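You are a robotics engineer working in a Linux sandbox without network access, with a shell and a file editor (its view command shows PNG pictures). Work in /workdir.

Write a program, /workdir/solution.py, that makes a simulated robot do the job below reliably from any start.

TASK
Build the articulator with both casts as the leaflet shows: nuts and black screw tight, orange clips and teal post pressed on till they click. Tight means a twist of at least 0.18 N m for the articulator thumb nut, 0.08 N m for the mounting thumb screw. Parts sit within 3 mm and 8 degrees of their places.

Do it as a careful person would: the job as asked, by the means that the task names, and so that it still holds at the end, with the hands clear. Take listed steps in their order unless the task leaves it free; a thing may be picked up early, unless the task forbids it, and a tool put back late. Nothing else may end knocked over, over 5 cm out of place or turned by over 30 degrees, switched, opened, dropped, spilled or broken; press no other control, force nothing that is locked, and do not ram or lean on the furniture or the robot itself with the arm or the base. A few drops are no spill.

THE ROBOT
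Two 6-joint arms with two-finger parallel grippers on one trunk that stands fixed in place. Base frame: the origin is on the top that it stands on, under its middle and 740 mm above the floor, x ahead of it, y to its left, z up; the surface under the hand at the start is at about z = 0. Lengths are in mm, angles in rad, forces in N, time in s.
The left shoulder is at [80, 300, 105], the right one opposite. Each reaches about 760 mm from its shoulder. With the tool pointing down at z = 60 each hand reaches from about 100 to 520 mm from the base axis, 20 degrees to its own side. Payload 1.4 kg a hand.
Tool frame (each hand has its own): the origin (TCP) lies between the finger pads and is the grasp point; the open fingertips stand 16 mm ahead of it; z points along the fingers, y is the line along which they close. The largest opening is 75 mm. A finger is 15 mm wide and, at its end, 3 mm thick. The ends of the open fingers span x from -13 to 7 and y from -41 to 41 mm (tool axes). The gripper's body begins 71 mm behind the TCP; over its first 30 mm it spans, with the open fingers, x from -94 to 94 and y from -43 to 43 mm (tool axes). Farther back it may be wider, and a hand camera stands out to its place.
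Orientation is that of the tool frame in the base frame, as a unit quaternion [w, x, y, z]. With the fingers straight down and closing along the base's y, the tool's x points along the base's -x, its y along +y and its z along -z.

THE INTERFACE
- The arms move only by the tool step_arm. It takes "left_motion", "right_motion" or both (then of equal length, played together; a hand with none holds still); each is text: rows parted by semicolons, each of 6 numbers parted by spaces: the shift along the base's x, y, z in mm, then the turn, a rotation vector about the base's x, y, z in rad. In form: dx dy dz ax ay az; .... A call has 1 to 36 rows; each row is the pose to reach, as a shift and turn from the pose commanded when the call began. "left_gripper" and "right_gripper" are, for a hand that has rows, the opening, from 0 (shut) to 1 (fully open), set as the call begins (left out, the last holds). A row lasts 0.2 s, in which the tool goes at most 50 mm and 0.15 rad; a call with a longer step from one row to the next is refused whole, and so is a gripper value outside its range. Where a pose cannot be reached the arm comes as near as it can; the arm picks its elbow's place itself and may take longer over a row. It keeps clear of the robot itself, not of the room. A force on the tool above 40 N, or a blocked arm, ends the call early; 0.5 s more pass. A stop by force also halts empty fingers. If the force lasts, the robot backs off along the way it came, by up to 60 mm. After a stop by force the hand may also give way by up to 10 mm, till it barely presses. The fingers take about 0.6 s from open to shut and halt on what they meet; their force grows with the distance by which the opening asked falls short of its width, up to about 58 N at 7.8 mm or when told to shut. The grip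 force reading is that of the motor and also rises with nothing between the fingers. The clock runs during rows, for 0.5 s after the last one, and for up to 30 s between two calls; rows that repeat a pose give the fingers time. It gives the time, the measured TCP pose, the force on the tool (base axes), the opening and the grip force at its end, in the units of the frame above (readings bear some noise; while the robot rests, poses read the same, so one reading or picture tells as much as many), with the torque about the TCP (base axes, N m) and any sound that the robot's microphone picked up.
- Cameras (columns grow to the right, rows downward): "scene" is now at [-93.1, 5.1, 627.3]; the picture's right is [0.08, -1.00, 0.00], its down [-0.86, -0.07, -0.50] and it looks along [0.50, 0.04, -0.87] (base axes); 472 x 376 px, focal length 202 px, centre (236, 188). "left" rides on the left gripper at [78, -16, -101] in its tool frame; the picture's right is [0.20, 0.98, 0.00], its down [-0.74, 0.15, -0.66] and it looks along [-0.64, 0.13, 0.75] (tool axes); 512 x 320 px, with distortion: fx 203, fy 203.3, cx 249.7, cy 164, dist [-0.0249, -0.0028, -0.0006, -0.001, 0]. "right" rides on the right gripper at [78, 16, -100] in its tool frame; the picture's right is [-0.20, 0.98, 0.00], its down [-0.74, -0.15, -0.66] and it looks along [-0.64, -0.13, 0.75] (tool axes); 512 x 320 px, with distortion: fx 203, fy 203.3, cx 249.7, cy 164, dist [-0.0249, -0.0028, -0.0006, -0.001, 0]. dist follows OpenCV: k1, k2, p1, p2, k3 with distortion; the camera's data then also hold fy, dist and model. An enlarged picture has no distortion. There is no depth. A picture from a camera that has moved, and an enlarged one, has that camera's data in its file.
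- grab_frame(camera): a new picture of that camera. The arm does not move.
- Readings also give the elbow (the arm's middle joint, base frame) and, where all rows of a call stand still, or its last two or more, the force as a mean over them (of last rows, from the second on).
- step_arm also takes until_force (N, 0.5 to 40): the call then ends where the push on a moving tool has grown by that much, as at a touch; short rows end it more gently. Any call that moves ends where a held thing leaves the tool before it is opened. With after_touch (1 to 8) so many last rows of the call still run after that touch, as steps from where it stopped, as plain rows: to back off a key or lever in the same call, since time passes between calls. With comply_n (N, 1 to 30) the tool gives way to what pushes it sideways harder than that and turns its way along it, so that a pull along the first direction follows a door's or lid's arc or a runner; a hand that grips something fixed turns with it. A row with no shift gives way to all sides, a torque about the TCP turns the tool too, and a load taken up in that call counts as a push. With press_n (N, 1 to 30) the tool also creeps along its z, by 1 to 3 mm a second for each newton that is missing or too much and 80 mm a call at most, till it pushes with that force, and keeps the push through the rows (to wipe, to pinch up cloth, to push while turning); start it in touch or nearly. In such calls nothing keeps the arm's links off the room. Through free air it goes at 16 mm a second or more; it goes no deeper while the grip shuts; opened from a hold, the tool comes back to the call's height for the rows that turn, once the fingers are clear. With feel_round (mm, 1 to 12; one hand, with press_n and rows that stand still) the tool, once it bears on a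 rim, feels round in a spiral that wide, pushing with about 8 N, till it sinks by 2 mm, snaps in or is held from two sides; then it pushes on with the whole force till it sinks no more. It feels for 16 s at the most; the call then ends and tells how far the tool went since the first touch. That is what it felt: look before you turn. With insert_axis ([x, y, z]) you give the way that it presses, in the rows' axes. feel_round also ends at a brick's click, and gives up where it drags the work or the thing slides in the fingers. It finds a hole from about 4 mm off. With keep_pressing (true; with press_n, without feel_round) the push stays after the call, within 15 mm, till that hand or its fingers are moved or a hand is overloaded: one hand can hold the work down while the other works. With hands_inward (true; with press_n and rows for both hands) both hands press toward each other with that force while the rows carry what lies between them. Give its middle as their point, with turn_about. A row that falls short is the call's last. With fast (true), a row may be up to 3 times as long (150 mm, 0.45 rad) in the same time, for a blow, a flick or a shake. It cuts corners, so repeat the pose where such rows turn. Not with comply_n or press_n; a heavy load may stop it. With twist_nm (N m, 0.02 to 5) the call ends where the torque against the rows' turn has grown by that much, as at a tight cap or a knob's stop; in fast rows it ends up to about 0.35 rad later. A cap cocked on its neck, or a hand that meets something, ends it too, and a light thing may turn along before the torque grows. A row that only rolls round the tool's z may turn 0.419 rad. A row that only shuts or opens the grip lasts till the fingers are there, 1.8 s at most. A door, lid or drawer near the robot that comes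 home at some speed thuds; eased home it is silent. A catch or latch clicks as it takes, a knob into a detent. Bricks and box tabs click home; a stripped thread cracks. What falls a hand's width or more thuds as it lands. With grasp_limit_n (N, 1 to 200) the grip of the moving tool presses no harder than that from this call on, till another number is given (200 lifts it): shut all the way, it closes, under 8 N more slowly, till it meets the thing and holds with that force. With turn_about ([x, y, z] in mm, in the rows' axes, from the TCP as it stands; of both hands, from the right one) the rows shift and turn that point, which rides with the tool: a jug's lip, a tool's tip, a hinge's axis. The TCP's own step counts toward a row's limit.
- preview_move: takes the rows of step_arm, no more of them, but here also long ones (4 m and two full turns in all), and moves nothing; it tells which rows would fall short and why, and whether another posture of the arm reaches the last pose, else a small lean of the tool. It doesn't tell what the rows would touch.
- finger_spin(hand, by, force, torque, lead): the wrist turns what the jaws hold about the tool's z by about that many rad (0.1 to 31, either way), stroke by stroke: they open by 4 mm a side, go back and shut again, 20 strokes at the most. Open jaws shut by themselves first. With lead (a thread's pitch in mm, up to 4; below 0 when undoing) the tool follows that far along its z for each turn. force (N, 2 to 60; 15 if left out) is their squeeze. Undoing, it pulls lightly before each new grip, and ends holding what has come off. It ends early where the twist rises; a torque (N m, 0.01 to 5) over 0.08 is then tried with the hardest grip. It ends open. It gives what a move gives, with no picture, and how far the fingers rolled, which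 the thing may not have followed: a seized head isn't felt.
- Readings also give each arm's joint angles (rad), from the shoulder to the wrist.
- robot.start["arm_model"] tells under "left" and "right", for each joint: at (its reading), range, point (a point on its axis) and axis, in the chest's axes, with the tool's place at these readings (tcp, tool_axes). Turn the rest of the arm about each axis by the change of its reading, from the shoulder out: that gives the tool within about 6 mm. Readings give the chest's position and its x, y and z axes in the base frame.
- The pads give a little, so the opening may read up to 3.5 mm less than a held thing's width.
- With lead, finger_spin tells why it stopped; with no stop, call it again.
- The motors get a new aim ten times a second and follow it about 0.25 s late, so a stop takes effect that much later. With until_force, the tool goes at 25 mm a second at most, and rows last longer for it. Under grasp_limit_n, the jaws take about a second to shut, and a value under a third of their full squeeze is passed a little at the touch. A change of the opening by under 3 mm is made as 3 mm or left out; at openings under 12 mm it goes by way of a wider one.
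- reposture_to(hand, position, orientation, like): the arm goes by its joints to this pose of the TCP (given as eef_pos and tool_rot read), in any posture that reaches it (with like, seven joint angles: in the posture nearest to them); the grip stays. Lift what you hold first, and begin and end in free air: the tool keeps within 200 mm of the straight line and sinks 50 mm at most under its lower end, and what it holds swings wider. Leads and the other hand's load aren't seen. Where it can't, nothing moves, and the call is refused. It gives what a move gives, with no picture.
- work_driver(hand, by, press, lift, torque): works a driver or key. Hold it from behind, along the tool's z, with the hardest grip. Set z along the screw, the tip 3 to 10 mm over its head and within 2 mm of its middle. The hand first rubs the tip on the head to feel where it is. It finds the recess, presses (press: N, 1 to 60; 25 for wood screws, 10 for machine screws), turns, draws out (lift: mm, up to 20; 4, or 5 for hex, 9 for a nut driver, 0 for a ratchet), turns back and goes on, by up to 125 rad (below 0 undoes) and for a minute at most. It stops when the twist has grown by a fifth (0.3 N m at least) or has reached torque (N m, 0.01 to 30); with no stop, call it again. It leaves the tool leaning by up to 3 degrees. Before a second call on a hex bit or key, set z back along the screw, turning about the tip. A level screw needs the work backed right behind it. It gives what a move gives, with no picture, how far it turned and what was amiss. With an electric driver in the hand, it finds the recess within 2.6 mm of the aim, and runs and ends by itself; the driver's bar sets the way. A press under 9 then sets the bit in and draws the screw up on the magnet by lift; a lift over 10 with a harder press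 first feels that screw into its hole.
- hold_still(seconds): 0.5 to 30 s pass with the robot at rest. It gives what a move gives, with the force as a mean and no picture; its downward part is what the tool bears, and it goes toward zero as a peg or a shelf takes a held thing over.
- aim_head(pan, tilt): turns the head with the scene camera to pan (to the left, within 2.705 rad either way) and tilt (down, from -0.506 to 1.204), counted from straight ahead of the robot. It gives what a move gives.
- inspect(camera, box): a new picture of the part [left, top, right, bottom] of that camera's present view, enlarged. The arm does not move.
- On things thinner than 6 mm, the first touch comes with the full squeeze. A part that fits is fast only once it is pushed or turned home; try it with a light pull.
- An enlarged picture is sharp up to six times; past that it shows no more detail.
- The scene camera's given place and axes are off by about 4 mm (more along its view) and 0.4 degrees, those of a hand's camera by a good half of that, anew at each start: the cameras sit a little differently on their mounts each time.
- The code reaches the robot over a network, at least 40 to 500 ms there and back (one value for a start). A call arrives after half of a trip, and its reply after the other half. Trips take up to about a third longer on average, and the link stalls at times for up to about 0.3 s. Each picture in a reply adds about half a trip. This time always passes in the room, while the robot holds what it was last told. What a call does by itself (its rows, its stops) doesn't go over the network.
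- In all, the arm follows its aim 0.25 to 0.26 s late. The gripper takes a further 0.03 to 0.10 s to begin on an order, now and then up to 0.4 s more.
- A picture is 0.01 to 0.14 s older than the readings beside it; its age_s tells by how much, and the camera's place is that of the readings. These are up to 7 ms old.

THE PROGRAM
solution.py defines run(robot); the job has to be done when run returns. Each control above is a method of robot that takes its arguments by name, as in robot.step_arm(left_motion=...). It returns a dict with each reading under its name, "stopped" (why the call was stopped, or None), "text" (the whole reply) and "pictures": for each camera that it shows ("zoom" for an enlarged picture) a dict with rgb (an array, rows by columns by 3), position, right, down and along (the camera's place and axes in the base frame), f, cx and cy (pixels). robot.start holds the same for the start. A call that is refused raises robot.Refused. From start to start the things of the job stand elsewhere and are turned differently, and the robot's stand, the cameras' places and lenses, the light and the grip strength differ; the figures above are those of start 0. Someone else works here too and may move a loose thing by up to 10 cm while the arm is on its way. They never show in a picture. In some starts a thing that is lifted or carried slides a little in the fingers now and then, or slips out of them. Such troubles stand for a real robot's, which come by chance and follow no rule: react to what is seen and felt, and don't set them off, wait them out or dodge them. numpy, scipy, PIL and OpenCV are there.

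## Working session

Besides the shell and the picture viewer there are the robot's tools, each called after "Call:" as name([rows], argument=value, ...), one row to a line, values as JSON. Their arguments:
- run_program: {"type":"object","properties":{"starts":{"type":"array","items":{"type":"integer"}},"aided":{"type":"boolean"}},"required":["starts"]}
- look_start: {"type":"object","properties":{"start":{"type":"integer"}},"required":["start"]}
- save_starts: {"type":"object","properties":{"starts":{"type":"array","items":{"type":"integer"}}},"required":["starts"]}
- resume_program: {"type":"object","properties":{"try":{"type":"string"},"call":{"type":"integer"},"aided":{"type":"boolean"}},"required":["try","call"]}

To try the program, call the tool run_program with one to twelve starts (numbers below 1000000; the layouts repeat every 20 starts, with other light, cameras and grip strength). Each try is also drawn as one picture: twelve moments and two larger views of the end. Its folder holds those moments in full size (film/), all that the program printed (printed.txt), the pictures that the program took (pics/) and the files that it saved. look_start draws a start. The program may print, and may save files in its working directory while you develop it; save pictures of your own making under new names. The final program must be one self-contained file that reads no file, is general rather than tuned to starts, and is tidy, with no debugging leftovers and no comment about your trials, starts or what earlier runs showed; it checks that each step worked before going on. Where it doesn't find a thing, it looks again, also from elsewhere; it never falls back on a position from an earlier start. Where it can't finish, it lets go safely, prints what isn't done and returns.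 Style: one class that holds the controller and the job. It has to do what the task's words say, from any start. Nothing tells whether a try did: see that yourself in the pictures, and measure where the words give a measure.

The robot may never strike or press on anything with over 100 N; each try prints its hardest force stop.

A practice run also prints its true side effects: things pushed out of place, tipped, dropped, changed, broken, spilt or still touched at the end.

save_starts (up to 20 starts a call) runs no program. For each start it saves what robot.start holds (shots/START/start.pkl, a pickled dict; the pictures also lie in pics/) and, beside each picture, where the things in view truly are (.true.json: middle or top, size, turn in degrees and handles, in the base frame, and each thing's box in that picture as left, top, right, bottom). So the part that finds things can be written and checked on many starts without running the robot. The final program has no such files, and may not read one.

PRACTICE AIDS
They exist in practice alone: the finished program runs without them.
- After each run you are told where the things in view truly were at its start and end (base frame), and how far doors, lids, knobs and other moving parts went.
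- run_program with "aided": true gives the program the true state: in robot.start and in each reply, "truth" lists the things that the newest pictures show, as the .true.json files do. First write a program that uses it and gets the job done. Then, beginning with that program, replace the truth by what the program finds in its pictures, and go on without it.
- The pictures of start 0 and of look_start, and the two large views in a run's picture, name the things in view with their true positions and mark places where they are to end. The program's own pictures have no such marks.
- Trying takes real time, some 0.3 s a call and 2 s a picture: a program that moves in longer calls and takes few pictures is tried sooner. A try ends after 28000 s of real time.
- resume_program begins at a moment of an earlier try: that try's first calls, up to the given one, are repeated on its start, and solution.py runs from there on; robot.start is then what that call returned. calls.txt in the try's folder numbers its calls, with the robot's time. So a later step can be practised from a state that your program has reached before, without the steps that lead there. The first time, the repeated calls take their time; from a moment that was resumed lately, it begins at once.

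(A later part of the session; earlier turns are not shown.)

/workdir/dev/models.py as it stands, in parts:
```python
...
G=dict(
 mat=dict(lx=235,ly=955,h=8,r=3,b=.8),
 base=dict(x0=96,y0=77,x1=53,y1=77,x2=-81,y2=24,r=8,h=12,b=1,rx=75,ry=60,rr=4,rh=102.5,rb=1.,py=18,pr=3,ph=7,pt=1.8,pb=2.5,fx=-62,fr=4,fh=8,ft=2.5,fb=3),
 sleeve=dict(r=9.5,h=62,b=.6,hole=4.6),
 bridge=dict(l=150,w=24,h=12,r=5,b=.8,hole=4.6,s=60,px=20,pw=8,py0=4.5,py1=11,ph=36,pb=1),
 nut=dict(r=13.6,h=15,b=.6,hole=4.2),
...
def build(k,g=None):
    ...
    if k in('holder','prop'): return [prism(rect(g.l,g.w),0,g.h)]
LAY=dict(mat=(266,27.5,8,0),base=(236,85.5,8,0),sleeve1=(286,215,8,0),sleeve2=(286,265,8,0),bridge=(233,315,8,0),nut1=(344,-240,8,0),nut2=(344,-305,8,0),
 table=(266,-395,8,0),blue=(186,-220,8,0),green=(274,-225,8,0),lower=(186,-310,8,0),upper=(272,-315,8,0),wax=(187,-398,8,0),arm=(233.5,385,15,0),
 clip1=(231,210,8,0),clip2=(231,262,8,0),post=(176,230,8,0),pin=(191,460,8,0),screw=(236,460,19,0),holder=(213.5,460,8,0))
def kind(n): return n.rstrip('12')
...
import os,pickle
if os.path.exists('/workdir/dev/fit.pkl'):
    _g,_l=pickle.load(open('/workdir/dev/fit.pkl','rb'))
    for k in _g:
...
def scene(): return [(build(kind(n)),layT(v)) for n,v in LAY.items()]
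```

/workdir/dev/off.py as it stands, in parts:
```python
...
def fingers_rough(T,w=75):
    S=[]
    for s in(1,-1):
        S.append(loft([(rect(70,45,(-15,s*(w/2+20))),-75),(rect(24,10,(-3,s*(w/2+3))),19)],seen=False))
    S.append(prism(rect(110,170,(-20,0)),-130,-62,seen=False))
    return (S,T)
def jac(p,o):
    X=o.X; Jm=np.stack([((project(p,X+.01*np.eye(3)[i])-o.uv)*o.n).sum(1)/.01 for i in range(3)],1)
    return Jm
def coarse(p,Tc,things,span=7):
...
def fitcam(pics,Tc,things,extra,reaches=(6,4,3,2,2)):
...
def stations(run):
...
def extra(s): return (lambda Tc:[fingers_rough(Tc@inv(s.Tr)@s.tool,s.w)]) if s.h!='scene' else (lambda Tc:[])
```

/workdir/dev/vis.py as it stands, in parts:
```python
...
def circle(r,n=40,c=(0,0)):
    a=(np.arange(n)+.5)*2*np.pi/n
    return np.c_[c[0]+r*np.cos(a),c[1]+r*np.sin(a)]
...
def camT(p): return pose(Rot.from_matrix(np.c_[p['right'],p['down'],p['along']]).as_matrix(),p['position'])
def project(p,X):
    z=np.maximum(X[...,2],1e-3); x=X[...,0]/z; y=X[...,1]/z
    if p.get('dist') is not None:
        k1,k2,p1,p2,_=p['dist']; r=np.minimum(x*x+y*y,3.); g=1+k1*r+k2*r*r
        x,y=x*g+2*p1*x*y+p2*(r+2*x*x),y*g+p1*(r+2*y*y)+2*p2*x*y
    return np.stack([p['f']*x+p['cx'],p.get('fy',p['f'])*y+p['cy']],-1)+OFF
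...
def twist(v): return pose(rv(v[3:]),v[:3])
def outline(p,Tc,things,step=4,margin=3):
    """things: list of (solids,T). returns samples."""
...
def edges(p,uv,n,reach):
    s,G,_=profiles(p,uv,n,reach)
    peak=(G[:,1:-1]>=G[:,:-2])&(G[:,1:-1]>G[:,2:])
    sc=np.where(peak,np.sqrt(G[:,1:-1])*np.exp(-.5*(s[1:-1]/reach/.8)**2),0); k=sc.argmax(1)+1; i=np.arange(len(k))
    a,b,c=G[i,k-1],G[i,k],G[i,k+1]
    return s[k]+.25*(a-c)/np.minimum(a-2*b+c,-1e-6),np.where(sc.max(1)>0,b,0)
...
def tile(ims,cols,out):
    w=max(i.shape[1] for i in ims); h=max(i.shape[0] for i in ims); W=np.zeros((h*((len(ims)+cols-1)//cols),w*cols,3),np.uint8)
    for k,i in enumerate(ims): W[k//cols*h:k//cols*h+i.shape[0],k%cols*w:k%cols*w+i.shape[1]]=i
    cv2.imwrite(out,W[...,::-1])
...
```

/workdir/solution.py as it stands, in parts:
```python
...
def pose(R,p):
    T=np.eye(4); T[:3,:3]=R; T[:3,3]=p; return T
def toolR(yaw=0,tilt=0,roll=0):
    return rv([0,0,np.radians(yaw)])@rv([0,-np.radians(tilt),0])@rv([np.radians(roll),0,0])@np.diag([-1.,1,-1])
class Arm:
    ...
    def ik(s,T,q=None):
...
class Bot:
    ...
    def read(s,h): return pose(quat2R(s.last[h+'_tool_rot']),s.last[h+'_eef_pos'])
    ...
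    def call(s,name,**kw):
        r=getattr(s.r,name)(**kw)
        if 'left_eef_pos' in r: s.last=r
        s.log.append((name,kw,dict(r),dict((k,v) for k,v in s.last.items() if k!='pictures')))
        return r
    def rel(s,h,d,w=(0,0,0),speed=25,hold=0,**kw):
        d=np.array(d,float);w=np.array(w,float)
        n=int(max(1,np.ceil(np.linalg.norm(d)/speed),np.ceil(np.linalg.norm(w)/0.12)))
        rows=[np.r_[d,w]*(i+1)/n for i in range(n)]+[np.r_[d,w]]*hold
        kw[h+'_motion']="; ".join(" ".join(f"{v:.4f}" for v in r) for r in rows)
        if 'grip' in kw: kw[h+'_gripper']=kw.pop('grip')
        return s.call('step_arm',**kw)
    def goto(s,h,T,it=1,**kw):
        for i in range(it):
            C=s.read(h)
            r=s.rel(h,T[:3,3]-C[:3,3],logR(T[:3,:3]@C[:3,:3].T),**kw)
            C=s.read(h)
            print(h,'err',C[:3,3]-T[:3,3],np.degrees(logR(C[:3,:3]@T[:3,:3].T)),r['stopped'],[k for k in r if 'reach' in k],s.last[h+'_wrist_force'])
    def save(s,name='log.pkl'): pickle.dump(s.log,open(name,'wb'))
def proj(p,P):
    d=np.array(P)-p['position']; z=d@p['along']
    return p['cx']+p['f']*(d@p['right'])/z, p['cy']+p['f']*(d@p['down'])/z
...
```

View /workdir/pics/m.png

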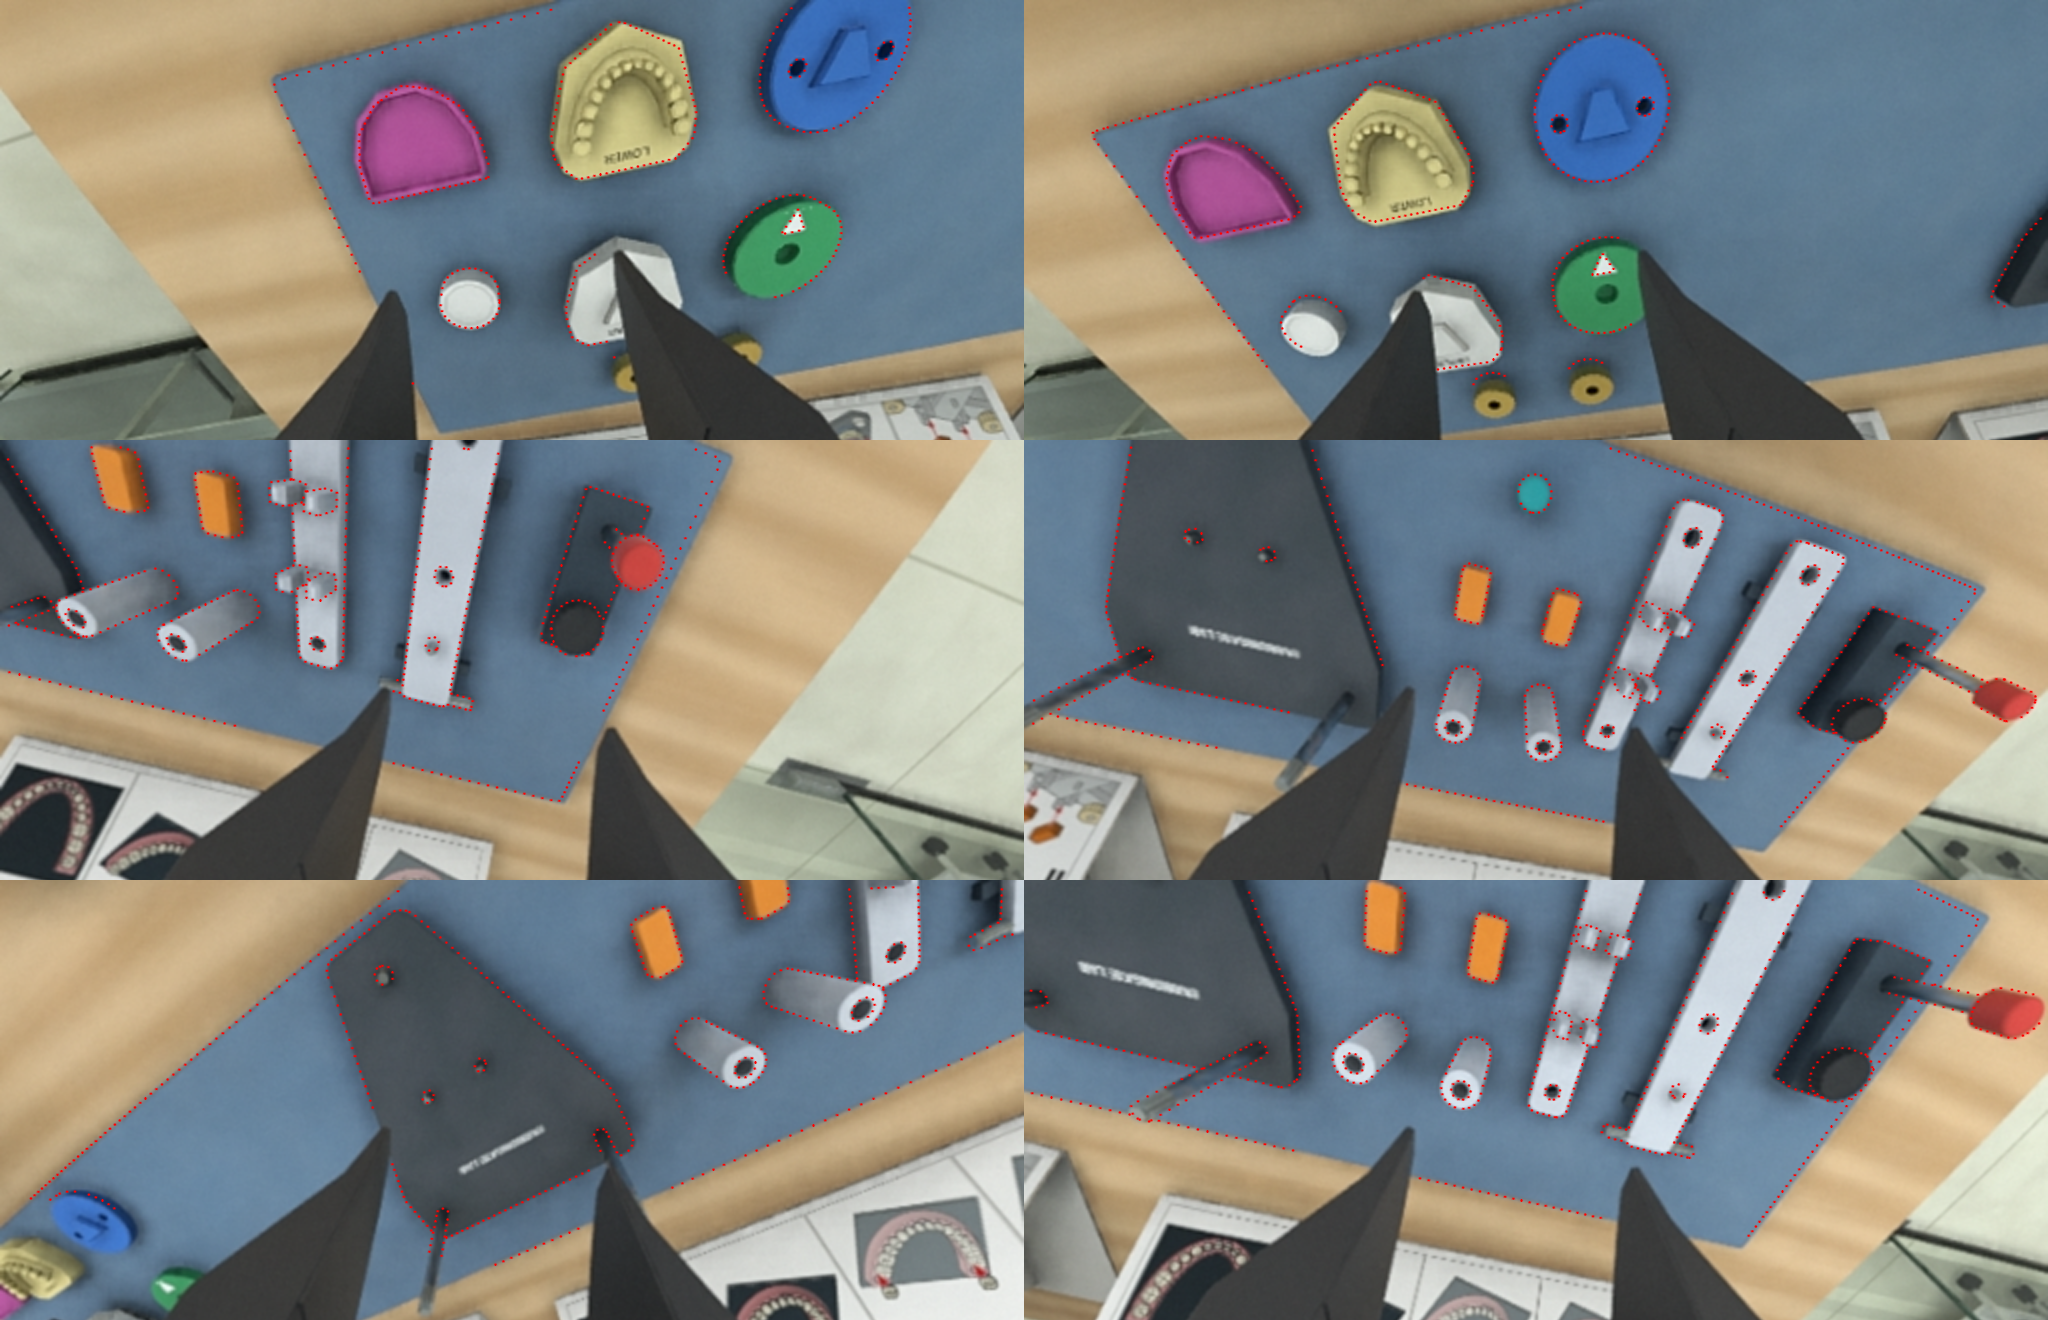

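```bash
cd /workdir; cat > dev/mk.py <<'EOF'
import sys,re,os,pickle
src=''
for m in sys.argv[1:]:
    t=open(f'/workdir/dev/{m}.py').read()
    t=re.sub(r'^from (kin|vis|models|off|base|core) import \*\n','',t,flags=re.M)
    if m=='models':
        t=t.replace("if os.path.exists('/workdir/dev/fit.pkl'):","if %s:"%os.path.exists('/workdir/dev/fit.pkl'))
        if os.path.exists('/workdir/dev/fit.pkl'): t=t.replace("pickle.load(open('/workdir/dev/fit.pkl','rb'))",repr(pickle.load(open('/workdir/dev/fit.pkl','rb'))))
    src+=t+'\n'
open('/workdir/solution.py','w').write(src)
EOF
sed -i 's/lx=235,ly=955/lx=238,ly=960/; s/mat=(266,27.5,8,0)/mat=(265,30,8,0)/' dev/models.py
sed -i 's/S.append(loft(\[(rect(70,45,(-15,s\*(w\/2+20))),-75),(rect(24,10,(-3,s\*(w\/2+3))),19)\],seen=False))/S.append(loft([(rect(50,40,(-15,s*(w\/2+18))),-75),(rect(14,7,(-5,s*(w\/2+2))),18)],seen=False))/' dev/off.py
cat > dev/exp2.py <<'EOF'
ST=dict(left=[(300,400,140,20,5),(230,440,140,30,0),(200,400,150,60,15),(190,330,140,90,20),(200,330,120,0,0),(170,300,130,0,20),(200,240,110,0,0),(260,240,115,-20,-8),(220,250,130,-60,20),
 (230,330,130,-90,25),(250,200,140,-90,30),(230,130,150,-60,5),(190,90,140,-30,10),(170,90,120,0,25),(260,60,150,-45,10),(190,-20,110,-10,10),(200,-80,90,-45,10),(220,-120,110,-60,30)],
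 right=[(330,-290,90,0,0),(300,-380,90,-20,0),(220,-400,85,-30,0),(190,-330,85,0,10),(210,-300,80,0,-15),(200,-220,85,20,0),(290,-220,85,10,-10),(240,-330,100,60,25),(240,-260,110,-60,25),(250,-160,90,-45,10),
 (220,-140,90,60,10),(230,-70,70,80,45),(200,-20,110,60,20),(180,40,120,45,20),(240,50,150,50,20),(160,60,110,20,15)])
def run(robot):
    b=Bot(robot); th=scene()
    def look(h,n=4):
        p=b.call('grab_frame',camera=h)['pictures'][h]
        s=NS(h=h,Tr=camT(p),tool=b.read(h),w=b.last[h+'_gripper_width'])
        Tc=coarse(p,s.Tr,th+extra(s)(s.Tr)); Tc,m,_=fitcam([p],Tc,th,extra(s)); p.pop('img')
        o=outline(p,Tc,th+extra(s)(Tc),2); c=[]
        for i in range(1,len(th)):
            for grp in ([[0],[1],[3],[2,4,5]] if i==1 else [range(20)]):
                k=(o.thing==i)&np.isin(o.solid,grp)
                if k.sum()>20: c.append((np.linalg.norm(o.X[k],axis=1).mean()*(1+.25*cnt.get((i,grp[0]),0)),i,grp[0],o.uv[k].min(0),o.uv[k].max(0)))
        for _,i,g,lo,hi in sorted(c,key=lambda x:x[0])[:n]:
            cnt[i,g]=cnt.get((i,g),0)+1
            half=max(43,(hi-lo)[0]/2+8,((hi-lo)[1]/2+8)*1.6); u,v=(lo+hi)/2
            half=min(half,150); u=np.clip(u,half,511-half); v=np.clip(v,half*.625,319-half*.625)
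            b.call('inspect',camera=h,box=[int(u-half),int(v-half*.625),int(u+half),int(v+half*.625)])
    cnt={}
    def go(h,x,y,z,yaw,tilt): b.goto(h,pose(toolR(yaw,tilt),[x,y,z]),1,hold=2)
    go('left',380,300,150,0,5); go('right',370,-330,150,0,5)
    for v in ST['left']: go('left',*v); look('left')
    go('left',190,-20,150,-45,15); go('left',250,250,160,0,10)
    for v in ST['right']: go('right',*v); look('right')
    go('right',200,-100,150,45,20); go('right',220,-290,110,70,25)
    go('left',200,60,160,-45,15); go('left',230,-90,90,-45,10)
    for g in (1,.6,.3,0):
        b.rel('left',[0,0,0],grip=g,hold=4)
        b.call('grab_frame',camera='left'); b.call('inspect',camera='left',box=[170,90,340,200])
    b.rel('left',[0,0,0],grip=1,hold=4)
    for yaw in (-45,0,-90):
        go('left',230,-90,80,yaw,5); b.call('grab_frame',camera='left')
        p=b.call('grab_frame',camera='right')['pictures']['right']; u,v=proj(p,[230,-90,95])
        b.call('inspect',camera='right',box=[int(u-90),int(v-56),int(u+90),int(v+56)])
        p=b.call('grab_frame',camera='scene')['pictures']['scene']; u,v=proj(p,[230,-90,120])
        b.call('inspect',camera='scene',box=[int(u-40),int(v-32),int(u+40),int(v+32)])
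    b.save()
EOF
python3 - <<'EOF'
import sys; sys.path.insert(0,'dev')
from off import *
exec(open('dev/exp2.py').read())
st=pickle.load(open('shots/0/start.pkl','rb'))
for h in ST:
    A=Arm(st,h);q=None
    for x,y,z,yaw,t in ST[h]:
        q,e,m=A.ik(pose(toolR(yaw,t),[x,y,z]),q)
        if e>.1 or m.min()<.03: print(h,x,y,z,yaw,t,e,m)
EOF
python3 dev/mk.py kin vis models off base exp2
```

```text
left 190 330 140 90 20 6.178854360275792e-07 [2.47 0.99 0.91 0.02 1.19 0.61]
left 230 330 130 -90 25 0.00012997333486413056 [ 2.24  1.23  1.   -0.01  1.13  0.11]
```

```bash
cd /workdir; sed -i 's/(190,330,140,90,20)/(200,330,130,75,20)/; s/(230,330,130,-90,25)/(230,330,125,-70,25)/' dev/exp2.py; python3 dev/mk.py kin vis models off base exp2
```

```text
(no output)
```

Call:
run_program(starts=[0])

```text
start 0: the program ran to its end; ended at 173 s after 242 calls; force stops 0; side effects: none; picture: runs/005_start0/film.png
truly, at the start (base frame, mm): column sleeve middle [286.0, 215.0, 39.0], turned -90.0 degrees; column sleeve middle [286.0, 265.0, 39.0], turned -90.0 degrees; hinge bridge middle [233.0, 315.0, 26.0], turned 0.0 degrees; pin table middle [266.0, -395.0, 14.0], turned -90.0 degrees; lower mounting plate middle [186.0, -220.0, 16.0], turned -90.0 degrees; lower study cast middle [184.0, -310.0, 22.0], turned -90.0 degrees; upper study cast middle [270.0, -315.0, 25.0], turned -90.0 degrees; upper mounting plate middle [274.0, -225.0, 14.0], turned -90.0 degrees; upper arm middle [236.0, 385.0, 23.0], turned -90.0 degrees; incisal pin middle [191.0, 460.0, 56.0], turned -90.0 degrees; articulator thumb nut middle [344.0, -240.0, 16.0], turned -90.0 degrees; hinge clip middle [231.0, 210.0, 15.0], turned -90.0 degrees; articulator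 thumb nut middle [344.0, -305.0, 16.0], turned -90.0 degrees; hinge clip middle [231.0, 262.0, 15.0], turned -90.0 degrees; rest post middle [176.0, 230.0, 22.0], turned -90.0 degrees; articulator leaflet middle [519.0, -239.0, 133.0], turned -93.0 degrees
truly, at the end (base frame, mm): column sleeve middle [286.0, 215.0, 39.0], turned -90.0 degrees; column sleeve middle [286.0, 265.0, 39.0], turned -90.0 degrees; hinge bridge middle [233.0, 315.0, 26.0], turned 0.0 degrees; pin table middle [266.0, -395.0, 14.0], turned -90.0 degrees; lower mounting plate middle [186.0, -220.0, 16.0], turned -90.0 degrees; lower study cast middle [184.0, -310.0, 22.0], turned -90.0 degrees; wax bite middle [182.0, -398.0, 13.0], turned -90.0 degrees; upper study cast middle [270.0, -315.0, 25.0], turned -90.0 degrees; upper mounting plate middle [274.0, -225.0, 14.0], turned -90.0 degrees; upper arm middle [236.0, 385.0, 23.0], turned -90.0 degrees; incisal pin middle [191.0, 460.0, 56.0], turned -90.0 degrees; articulator thumb nut middle [344.0, -240.0, 16.0], turned -90.0 degrees; articulator thumb nut middle [344.0, -305.0, 16.0], turned -90.0 degrees; mounting thumb screw middle [236.0, 460.0, 32.0], turned -90.0 degrees; articulator board middle [266.0, 30.0, 15.0], turned -90.0 degrees; articulator base middle [243.0, 85.0, 61.0], turned -90.0 degrees
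5, -0.4, 0.7]
left err [-0.3  1.4 -2.7] [ 0.11  0.05 -0.31] None [] [-1.4, -0.8, -1.0]
left err [ 0.6 -0.8  1.4] [-0.33  0.02  0.08] None [] [-0.6, 0.1, -0.8]
left err [ 0.1 -2.   0.3] [-0.56 -0.24 -0.06] None [] [0.5, 0.4, -1.0]
left err [-1.1  0.5  0.9] [0.41 0.87 0.11] None [] [1.4, -1.9, 0.6]
left err [-0.1  0.3 -0.3] [ 0.36 -0.18 -0.04] None [] [-0.3, -1.1, 0.5]
left err [ 0.8  0.2 -0.1] [-0.28 -0.43  0.27] None [] [-1.6, 0.3, -0.9]
left err [-0.3  1.7  0.8] [-0.33  0.7  -0.05] None [] [-0.9, 1.4, -0.3]
left err [ 1.7 -1.1 -0.2] [-0.15 -0.74  0.15] None [] [-0.5, 1.1, -0.9]
left err [-0.1 -0.2 -4.1] [0.76 0.27 0.02] None [] [0.4, -1.0, -0.1]
left err [-1.6 -1.4  1.7] [-0.08  0.2  -0.71] None [] [0.7, -0.4, -0.4]
left err [0.4 2.3 0. ] [-0.04 -0.55  0.46] None [] [0.1, 0.3, -0.3]
right err [1.4 0.1 1.9] [ 0.34  0.11 -0.11] None [] [0.8, -1.0, 0.3]
right err [-0.1  1.  -1.2] [-0.36 -0.05  0.3 ] None [] [0.6, 0.5, -0.8]
right err [ 0.5 -0.4  0.7] [-0.27  0.31  0.09] None [] [-0.4, 1.6, -0.7]
right err [  8.5 -19.2   1.3] [ 0.88  2.29 -8.79] None ['right hand out of reach, approached as far as the arm can'] [0.3, -0.9, 0.8]
right err [-1.3 -0.8 -0.9] [ 0.14 -0.18  0.21] None [] [-0.5, -0.4, -0.6]
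right err [-0.8  0.1  1.5] [0.46 0.66 0.04] None [] [-0.1, -0.3, 0.1]
right err [ 1.5 -0.4 -2.7] [-0.36 -0.7   0.98] None [] [-1.2, -0.2, -0.4]
right err [ 1.8 -0.3  1.3] [-0.39  0.22 -0.79] None [] [0.7, -0.7, 0.6]
right err [-2.3  0.5 -0.8] [ 0.17 -0.15  0.19] None [] [-0.5, -0.3, -0.7]
right err [-0.9 -3.3  1. ] [-0.29 -0.33 -0.61] None [] [-0.6, -0.2, -0.5]
right err [ 3.   2.7 -0.9] [-0.24  0.06 -0.03] None [] [-0.2, -0.5, 1.1]
right err [-1.2 -0.5 -0.4] [-0.36 -0.05  0.22] None [] [1.0, 0.6, 0.5]
right err [ 0.2 -0.4  0.4] [ 0.52 -0.11  0.56] None [] [-0.1, -1.3, -0.1]
right err [0.8 2.2 1.5] [ 0.11  0.23 -0.06] None [] [-0.1, -0.9, 0.2]
right err [-1. -1.  1.] [ 0.14 -0.48 -0.56] None [] [-0.7, -1.2, -1.4]
right err [-0.4  0.8 -0.8] [0.08 0.65 0.6 ] None [] [0.1, -0.6, 0.3]
right err [-0.2 -1.1 -3. ] [-0.37 -0.56 -0.48] None [] [-1.2, 0.6, 0.3]
right err [1.1 0.7 2.8] [ 0.04 -0.02  0.47] None [] [0.4, 1.1, 0.0]
left err [-1.2 -0.9 -0.2] [0.14 0.15 0.3 ] None [] [-1.6, 2.2, -1.9]
left err [ 1.4 -0.9  1.7] [-0.49 -0.5  -0.5 ] None [] [-0.2, 1.8, -1.5]
left err [ 0.  -1.3  1.9] [-0.55 -0.36 -0.23] None [] [1.0, -2.8, 0.0]
left err [-0.7 -0.1 -4.6] [ 0.36  0.99 -0.44] None [] [0.4, -1.3, 0.8]
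left err [3.  0.4 1. ] [ 0.06 -0.2   1.06] None [] [0.4, -0.9, 0.6]
```

```bash
cd /workdir; cat > dev/ba.py <<'EOF'
from off import *
import sys,copy
def initcams(S):
    th=scene()
    for s in S:
        wide=[p for p in s.pics if p['f']<300]
        Tc=coarse(wide[0],s.Tr,th+extra(s)(s.Tr),7 if s.h!='scene' else 1); s.Tc,s.m,n=fitcam(wide[:1],Tc,th,extra(s))
def allV(k,g): return [s.V for s in build(k,g)]
def ba(S,fixed,reach,freepose):
    names=list(LAY); th=scene()
    par=[(k,a) for k in G for a in G[k] if (k,a) not in fixed and any(kind(n)==k for n in names)]
    pp=[(n,i) for n,ii in freepose.items() for i in ii]
    dV={}
    for k,a in par:
        g=dict(G[k]); g[a]+=.02; dV[k,a]=[(x-y)/.02 for x,y in zip(allV(k,g),allV(k,G[k]))]
    n0=len(par)+len(pp)+5; N=n0+6*len(S); blocks=[]
    for si,s in enumerate(S):
        for p in s.pics:
            o=outline(p,s.Tc,th+extra(s)(s.Tc),4); zoom=p['f']>300
            if len(o.uv)<5: continue
            rc=max(2,reach*(p['f']/203)**.8); d,st=edges(p,o.uv,o.n,rc); Jm=jac(p,o); Jw=Jm@s.Tc[:3,:3].T
            A=np.zeros((len(d),n0+6),np.float32); A[:,n0:]=-np.c_[Jm,np.cross(o.X,Jm)]; W=xf(s.Tc,o.X)
            for ti,n in enumerate(names):
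                kk=o.thing==ti
                if not kk.any(): continue
                T=th[ti][1]; Jl=Jw@T[:3,:3]
                for j,(k,a) in enumerate(par):
                    if k!=kind(n): continue
                    for so in np.unique(o.solid[kk]):
                        m=kk&(o.solid==so); D=dV[k,a][so]; t=o.t[m,None]
                        A[m,j]=(((1-t)*D[o.a[m]]+t*D[o.b[m]])*Jl[m]).sum(1)
                for j,(nn,i) in enumerate(pp):
                    if nn==n: A[kk,len(par)+j]=Jw[kk,i] if i<3 else np.cross(W[kk]-T[:3,3],Jw[kk])[:,2]*np.pi/180
            if zoom: A[:,n0-3:n0-1]=o.n
            else: A[:,n0-5:n0-3]=o.n
            A[:,n0-1]=1
            k=st>10; blocks.append((si,A[k],d[k],max(.35,rc/5),o.thing[k],np.where(zoom,1,1)))
    x=np.zeros(N); pr=np.r_[np.full(len(par)+len(pp),3.),[1e6,1e6,1,1,10],np.tile([.01]*3+[100]*3,len(S))]
    for it in range(6):
        H=np.diag(pr); g=np.zeros(N); R=[]
        for si,A,d,c,tg,_ in blocks:
            ix=np.r_[:n0,n0+6*si:n0+6*si+6]; r=d-A@x[ix]; w=1/(1+(r/c)**2)
            H[np.ix_(ix,ix)]+=A.T@(A*w[:,None]); g[ix]+=A.T@(w*d); R.append(r)
        x=np.linalg.solve(H,g)
    for j,(k,a) in enumerate(par):
        G[k][a]=round(float(G[k][a]+x[j]),3)
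        if a in('b','rb','pb','fb','gb','kb','r'): G[k][a]=max(G[k][a],.1)
    for j,(n,i) in enumerate(pp): v=list(LAY[n]); v[i]=round(float(v[i]+x[len(par)+j]),3); LAY[n]=tuple(v)
    for si,s in enumerate(S):
        s.Tc=s.Tc@twist(x[n0+6*si:n0+6*si+6]); s.m=np.median(np.abs(np.concatenate([r for r,b in zip(R,blocks) if b[0]==si])))
    print('reach',reach,'med',np.median(np.abs(np.concatenate(R))),'off',x[n0-5:n0],flush=True)
def save(S,f='cams.pkl'):
    pickle.dump((G,LAY),open('/workdir/dev/fit.pkl','wb')); pickle.dump([s.Tc for s in S],open('/workdir/dev/'+f,'wb'))
def show():
    for k in G: print(k,' '.join(f'{a}={v:.2f}' for a,v in G[k].items()))
    print({n:tuple(round(float(x),2) for x in v) for n,v in LAY.items()})
FIX={('mat','h'),('mat','r'),('mat','b'),('sleeve','h'),('pin','h'),('screw','h'),('arm','az'),('lower','x0'),('upper','x0'),('wax','x0'),('blue','k0'),('blue','k1'),('blue','w0'),('blue','w1'),('blue','kh'),('blue','kb'),('green','hole'),('screw','sr')}
FREE=dict(mat=[0,1],base=[0,1],lower=[0],upper=[0],wax=[0],arm=[0,2],holder=[0],screw=[2])
def load():
    S=[s for s in stations('005_start0') if s.h!='scene']
    for s,T in zip(S,pickle.load(open('/workdir/dev/cams.pkl','rb'))): s.Tc=T
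    return S
if __name__=='__main__':
    S=[s for s in stations('005_start0') if s.h!='scene']; initcams(S); print(np.array([s.m for s in S]))
    for reach in (4,3,2,2,1.5,1.2): ba(S[:34],FIX,reach,FREE)
    print(np.array([s.m for s in S])); show(); save(S)
EOF
cd dev; time python3 ba.py; grep -h -A0 "articulator b" -r ../runs/005_start0/pics/*.json | head -2
```

```text
[0.31 0.33 0.3  0.3  0.29 0.36 0.36 0.35 0.29 0.31 0.55 0.36 0.32 0.43 0.42 0.36 0.48 0.2  0.31 0.44 0.35 0.35 0.3  0.37 0.59 0.32 0.3  0.23 0.33 0.55 0.22 0.26 0.46 0.47 0.21 0.23 0.19 0.27 0.45
 0.32 0.45 0.33 0.12 0.32]
reach 4 med 0.4648570259518475 off [ 0.    0.    0.11  0.21 -0.08]
reach 3 med 0.3787338829277137 off [ 0.    0.    0.13  0.1  -0.04]
reach 2 med 0.30554091128830263 off [ 0.    0.    0.11  0.11 -0.04]
reach 2 med 0.28875852397566976 off [ 0.    0.    0.11  0.11 -0.05]
reach 1.5 med 0.26041328068971314 off [ 0.    0.    0.1   0.1  -0.06]
reach 1.2 med 0.24448561376861008 off [ 0.    0.    0.1   0.1  -0.07]
[0.25 0.25 0.19 0.17 0.26 0.21 0.22 0.22 0.23 0.17 0.25 0.22 0.27 0.3  0.21 0.35 0.19 0.28 0.23 0.18 0.2  0.26 0.15 0.17 0.18 0.26 0.24 0.27 0.27 0.8  0.33 0.29 0.98 0.41 0.21 0.23 0.19 0.27 0.45
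 0.32 0.45 0.33 0.12 0.32]
mat lx=238.42 ly=958.24 h=8.00 r=3.00 b=0.80
base x0=96.30 y0=77.98 x1=52.23 y1=78.00 x2=-81.86 y2=23.99 r=7.85 h=14.12 b=1.75 rx=74.25 ry=60.19 rr=3.97 rh=104.88 rb=1.11 py=18.06 pr=3.41 ph=6.45 pt=1.54 pb=6.78 fx=-61.98 fr=4.03 fh=6.24 ft=2.48 fb=7.22
sleeve r=9.56 h=62.00 b=0.67 hole=4.43
bridge l=150.07 w=24.00 h=11.91 r=5.78 b=0.57 hole=4.47 s=60.05 px=20.02 pw=8.11 py0=4.51 py1=10.57 ph=35.03 pb=1.97
nut r=13.67 h=15.27 b=1.14 hole=4.29
table r=16.02 h=15.27 b=1.46
blue r=27.98 h=10.31 b=1.00 hole=3.32 s=17.98 k0=9.00 k1=-10.00 w0=12.00 w1=5.00 kh=15.00 kb=1.00
green r=28.00 h=12.47 b=1.27 hole=6.00 t0=-12.76 t1=-25.16 tw=6.25
lower x0=25.00 y0=20.02 x1=19.98 y1=27.04 x2=8.02 y2=29.50 x3=-19.01 y3=22.03 x4=-28.95 h=16.98 b=1.39
upper x0=25.00 y0=19.86 x1=20.00 y1=27.03 x2=7.97 y2=29.46 x3=-18.98 y3=22.00 x4=-28.96 z0=12.39 h=28.32 b=0.62
wax x0=16.00 y0=26.46 x1=-3.05 y1=25.17 x2=-16.46 y2=18.48 x3=-21.46 y3=11.00 x4=-26.23 h=10.21 b=0.10 r=1.67
arm x0=79.64 x1=-75.26 w=30.49 h=7.92 r=3.92 b=0.37 ax=75.55 az=4.00 ar=3.35 al=30.20 gx=40.67 gr=3.47 gh=15.95 gt=2.08 gb=2.22 hole=4.01 fx=-61.53 fhole=4.84
clip l=27.89 w=15.06 h=13.06 r=2.92 b=0.71
post r=7.44 h=26.02 b=0.10
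pin r=7.44 z0=77.97 h=96.00 b=1.67 sr=3.50
screw r=13.23 z0=14.37 h=26.00 b=0.89 sr=3.50
holder l=75.56 w=31.25 h=21.50
prop l=10.00 w=44.00 h=7.00
{'mat': (265.73, 29.66, 8.0, 0.0), 'base': (236.06, 84.63, 8.0, 0.0), 'sleeve1': (286.0, 215.0, 8.0, 0.0), 'sleeve2': (286.0, 265.0, 8.0, 0.0), 'bridge': (233.0, 315.0, 8.0, 0.0), 'nut1': (344.0, -240.0, 8.0, 0.0), 'nut2': (344.0, -305.0, 8.0, 0.0), 'table': (266.0, -395.0, 8.0, 0.0), 'blue': (186.0, -220.0, 8.0, 0.0), 'green': (274.0, -225.0, 8.0, 0.0), 'lower': (186.02, -310.0, 8.0, 0.0), 'upper': (272.02, -315.0, 8.0, 0.0), 'wax': (186.61, -398.0, 8.0, 0.0), 'arm': (233.27, 385.0, 14.95, 0.0), 'clip1': (231.0, 210.0, 8.0, 0.0), 'clip2': (231.0, 262.0, 8.0, 0.0), 'post': (176.0, 230.0, 8.0, 0.0), 'pin': (191.0, 460.0, 8.0, 0.0), 'screw': (236.0, 460.0, 18.57, 0.0), 'holder': (214.0, 460.0, 8.0, 0.0)}
real	0m19.286s
user	0m23.013s
sys	0m0.811s
```

```bash
cd /workdir/dev; cat > view.py <<'EOF'
from ba import *
def crops(S,name,solids=None,n=4,size=330,ov=True):
    th=scene(); ti=list(LAY).index(name); c=[]
    Sol=th[ti][0]; V=xf(th[ti][1],np.vstack([s.V for i,s in enumerate(Sol) if solids is None or i in solids]))
    for s in S:
        for p in s.pics:
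            X=xf(inv(s.Tc),V)
            if X[:,2].min()<30 or s.m>.6: continue
            uv=project(p,X); lo,hi=uv.min(0),uv.max(0)
            if (lo<0).any() or (hi>[511,319]).any() or p['f']<300: continue
            d=s.Tc[:3,3]-V.mean(0); c.append((np.degrees(np.arctan2(d[2],np.hypot(*d[:2]))),p['f']/X[:,2].mean(),s,p,lo,hi))
    c.sort(key=lambda x:x[0]); best=max(x[1] for x in c); c=[x for x in c if x[1]>.5*best]
    out=[]
    for i in np.unique(np.linspace(0,len(c)-1,n).round().astype(int)):
        el,r,s,p,lo,hi=c[i]; m=(lo+hi)/2; half=(hi-lo).max()/2+8; k=size/2/half
        M=np.array([[-k,0,size/2+k*m[0]],[0,-k,size/2+k*m[1]]]); im=cv2.warpAffine(p['rgb'],M,(size,size),flags=cv2.INTER_CUBIC)
        if ov:
            o=outline(p,s.Tc,th+extra(s)(s.Tc),7/k)
            for u in o.uv@M[:,:2].T+M[:,2]: cv2.circle(im,(int(u[0]*8),int(u[1]*8)),5,(255,0,0),-1,cv2.LINE_AA,3)
        cv2.putText(im,f'{name} el{el:.0f} {r*k:.1f}px/mm',(2,12),0,.45,(255,255,0)); out.append(im)
    return out
if __name__=='__main__':
    S=load()
    for s in S: s.m=0
    S=[s for i,s in enumerate(S[:34]) if i not in(29,32)]
    ims=[]
    for n,so,k in [('base',[1],3),('base',[2],2),('base',[5],1),('table',None,3),('post',None,3),('nut1',None,3),('bridge',[3,4],3),('upper',None,3),('lower',None,3)]: ims+=crops(S,n,so,k)
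    tile(ims,6,'../pics/m.png')
EOF
python3 view.py
```

```text
(no output)
```

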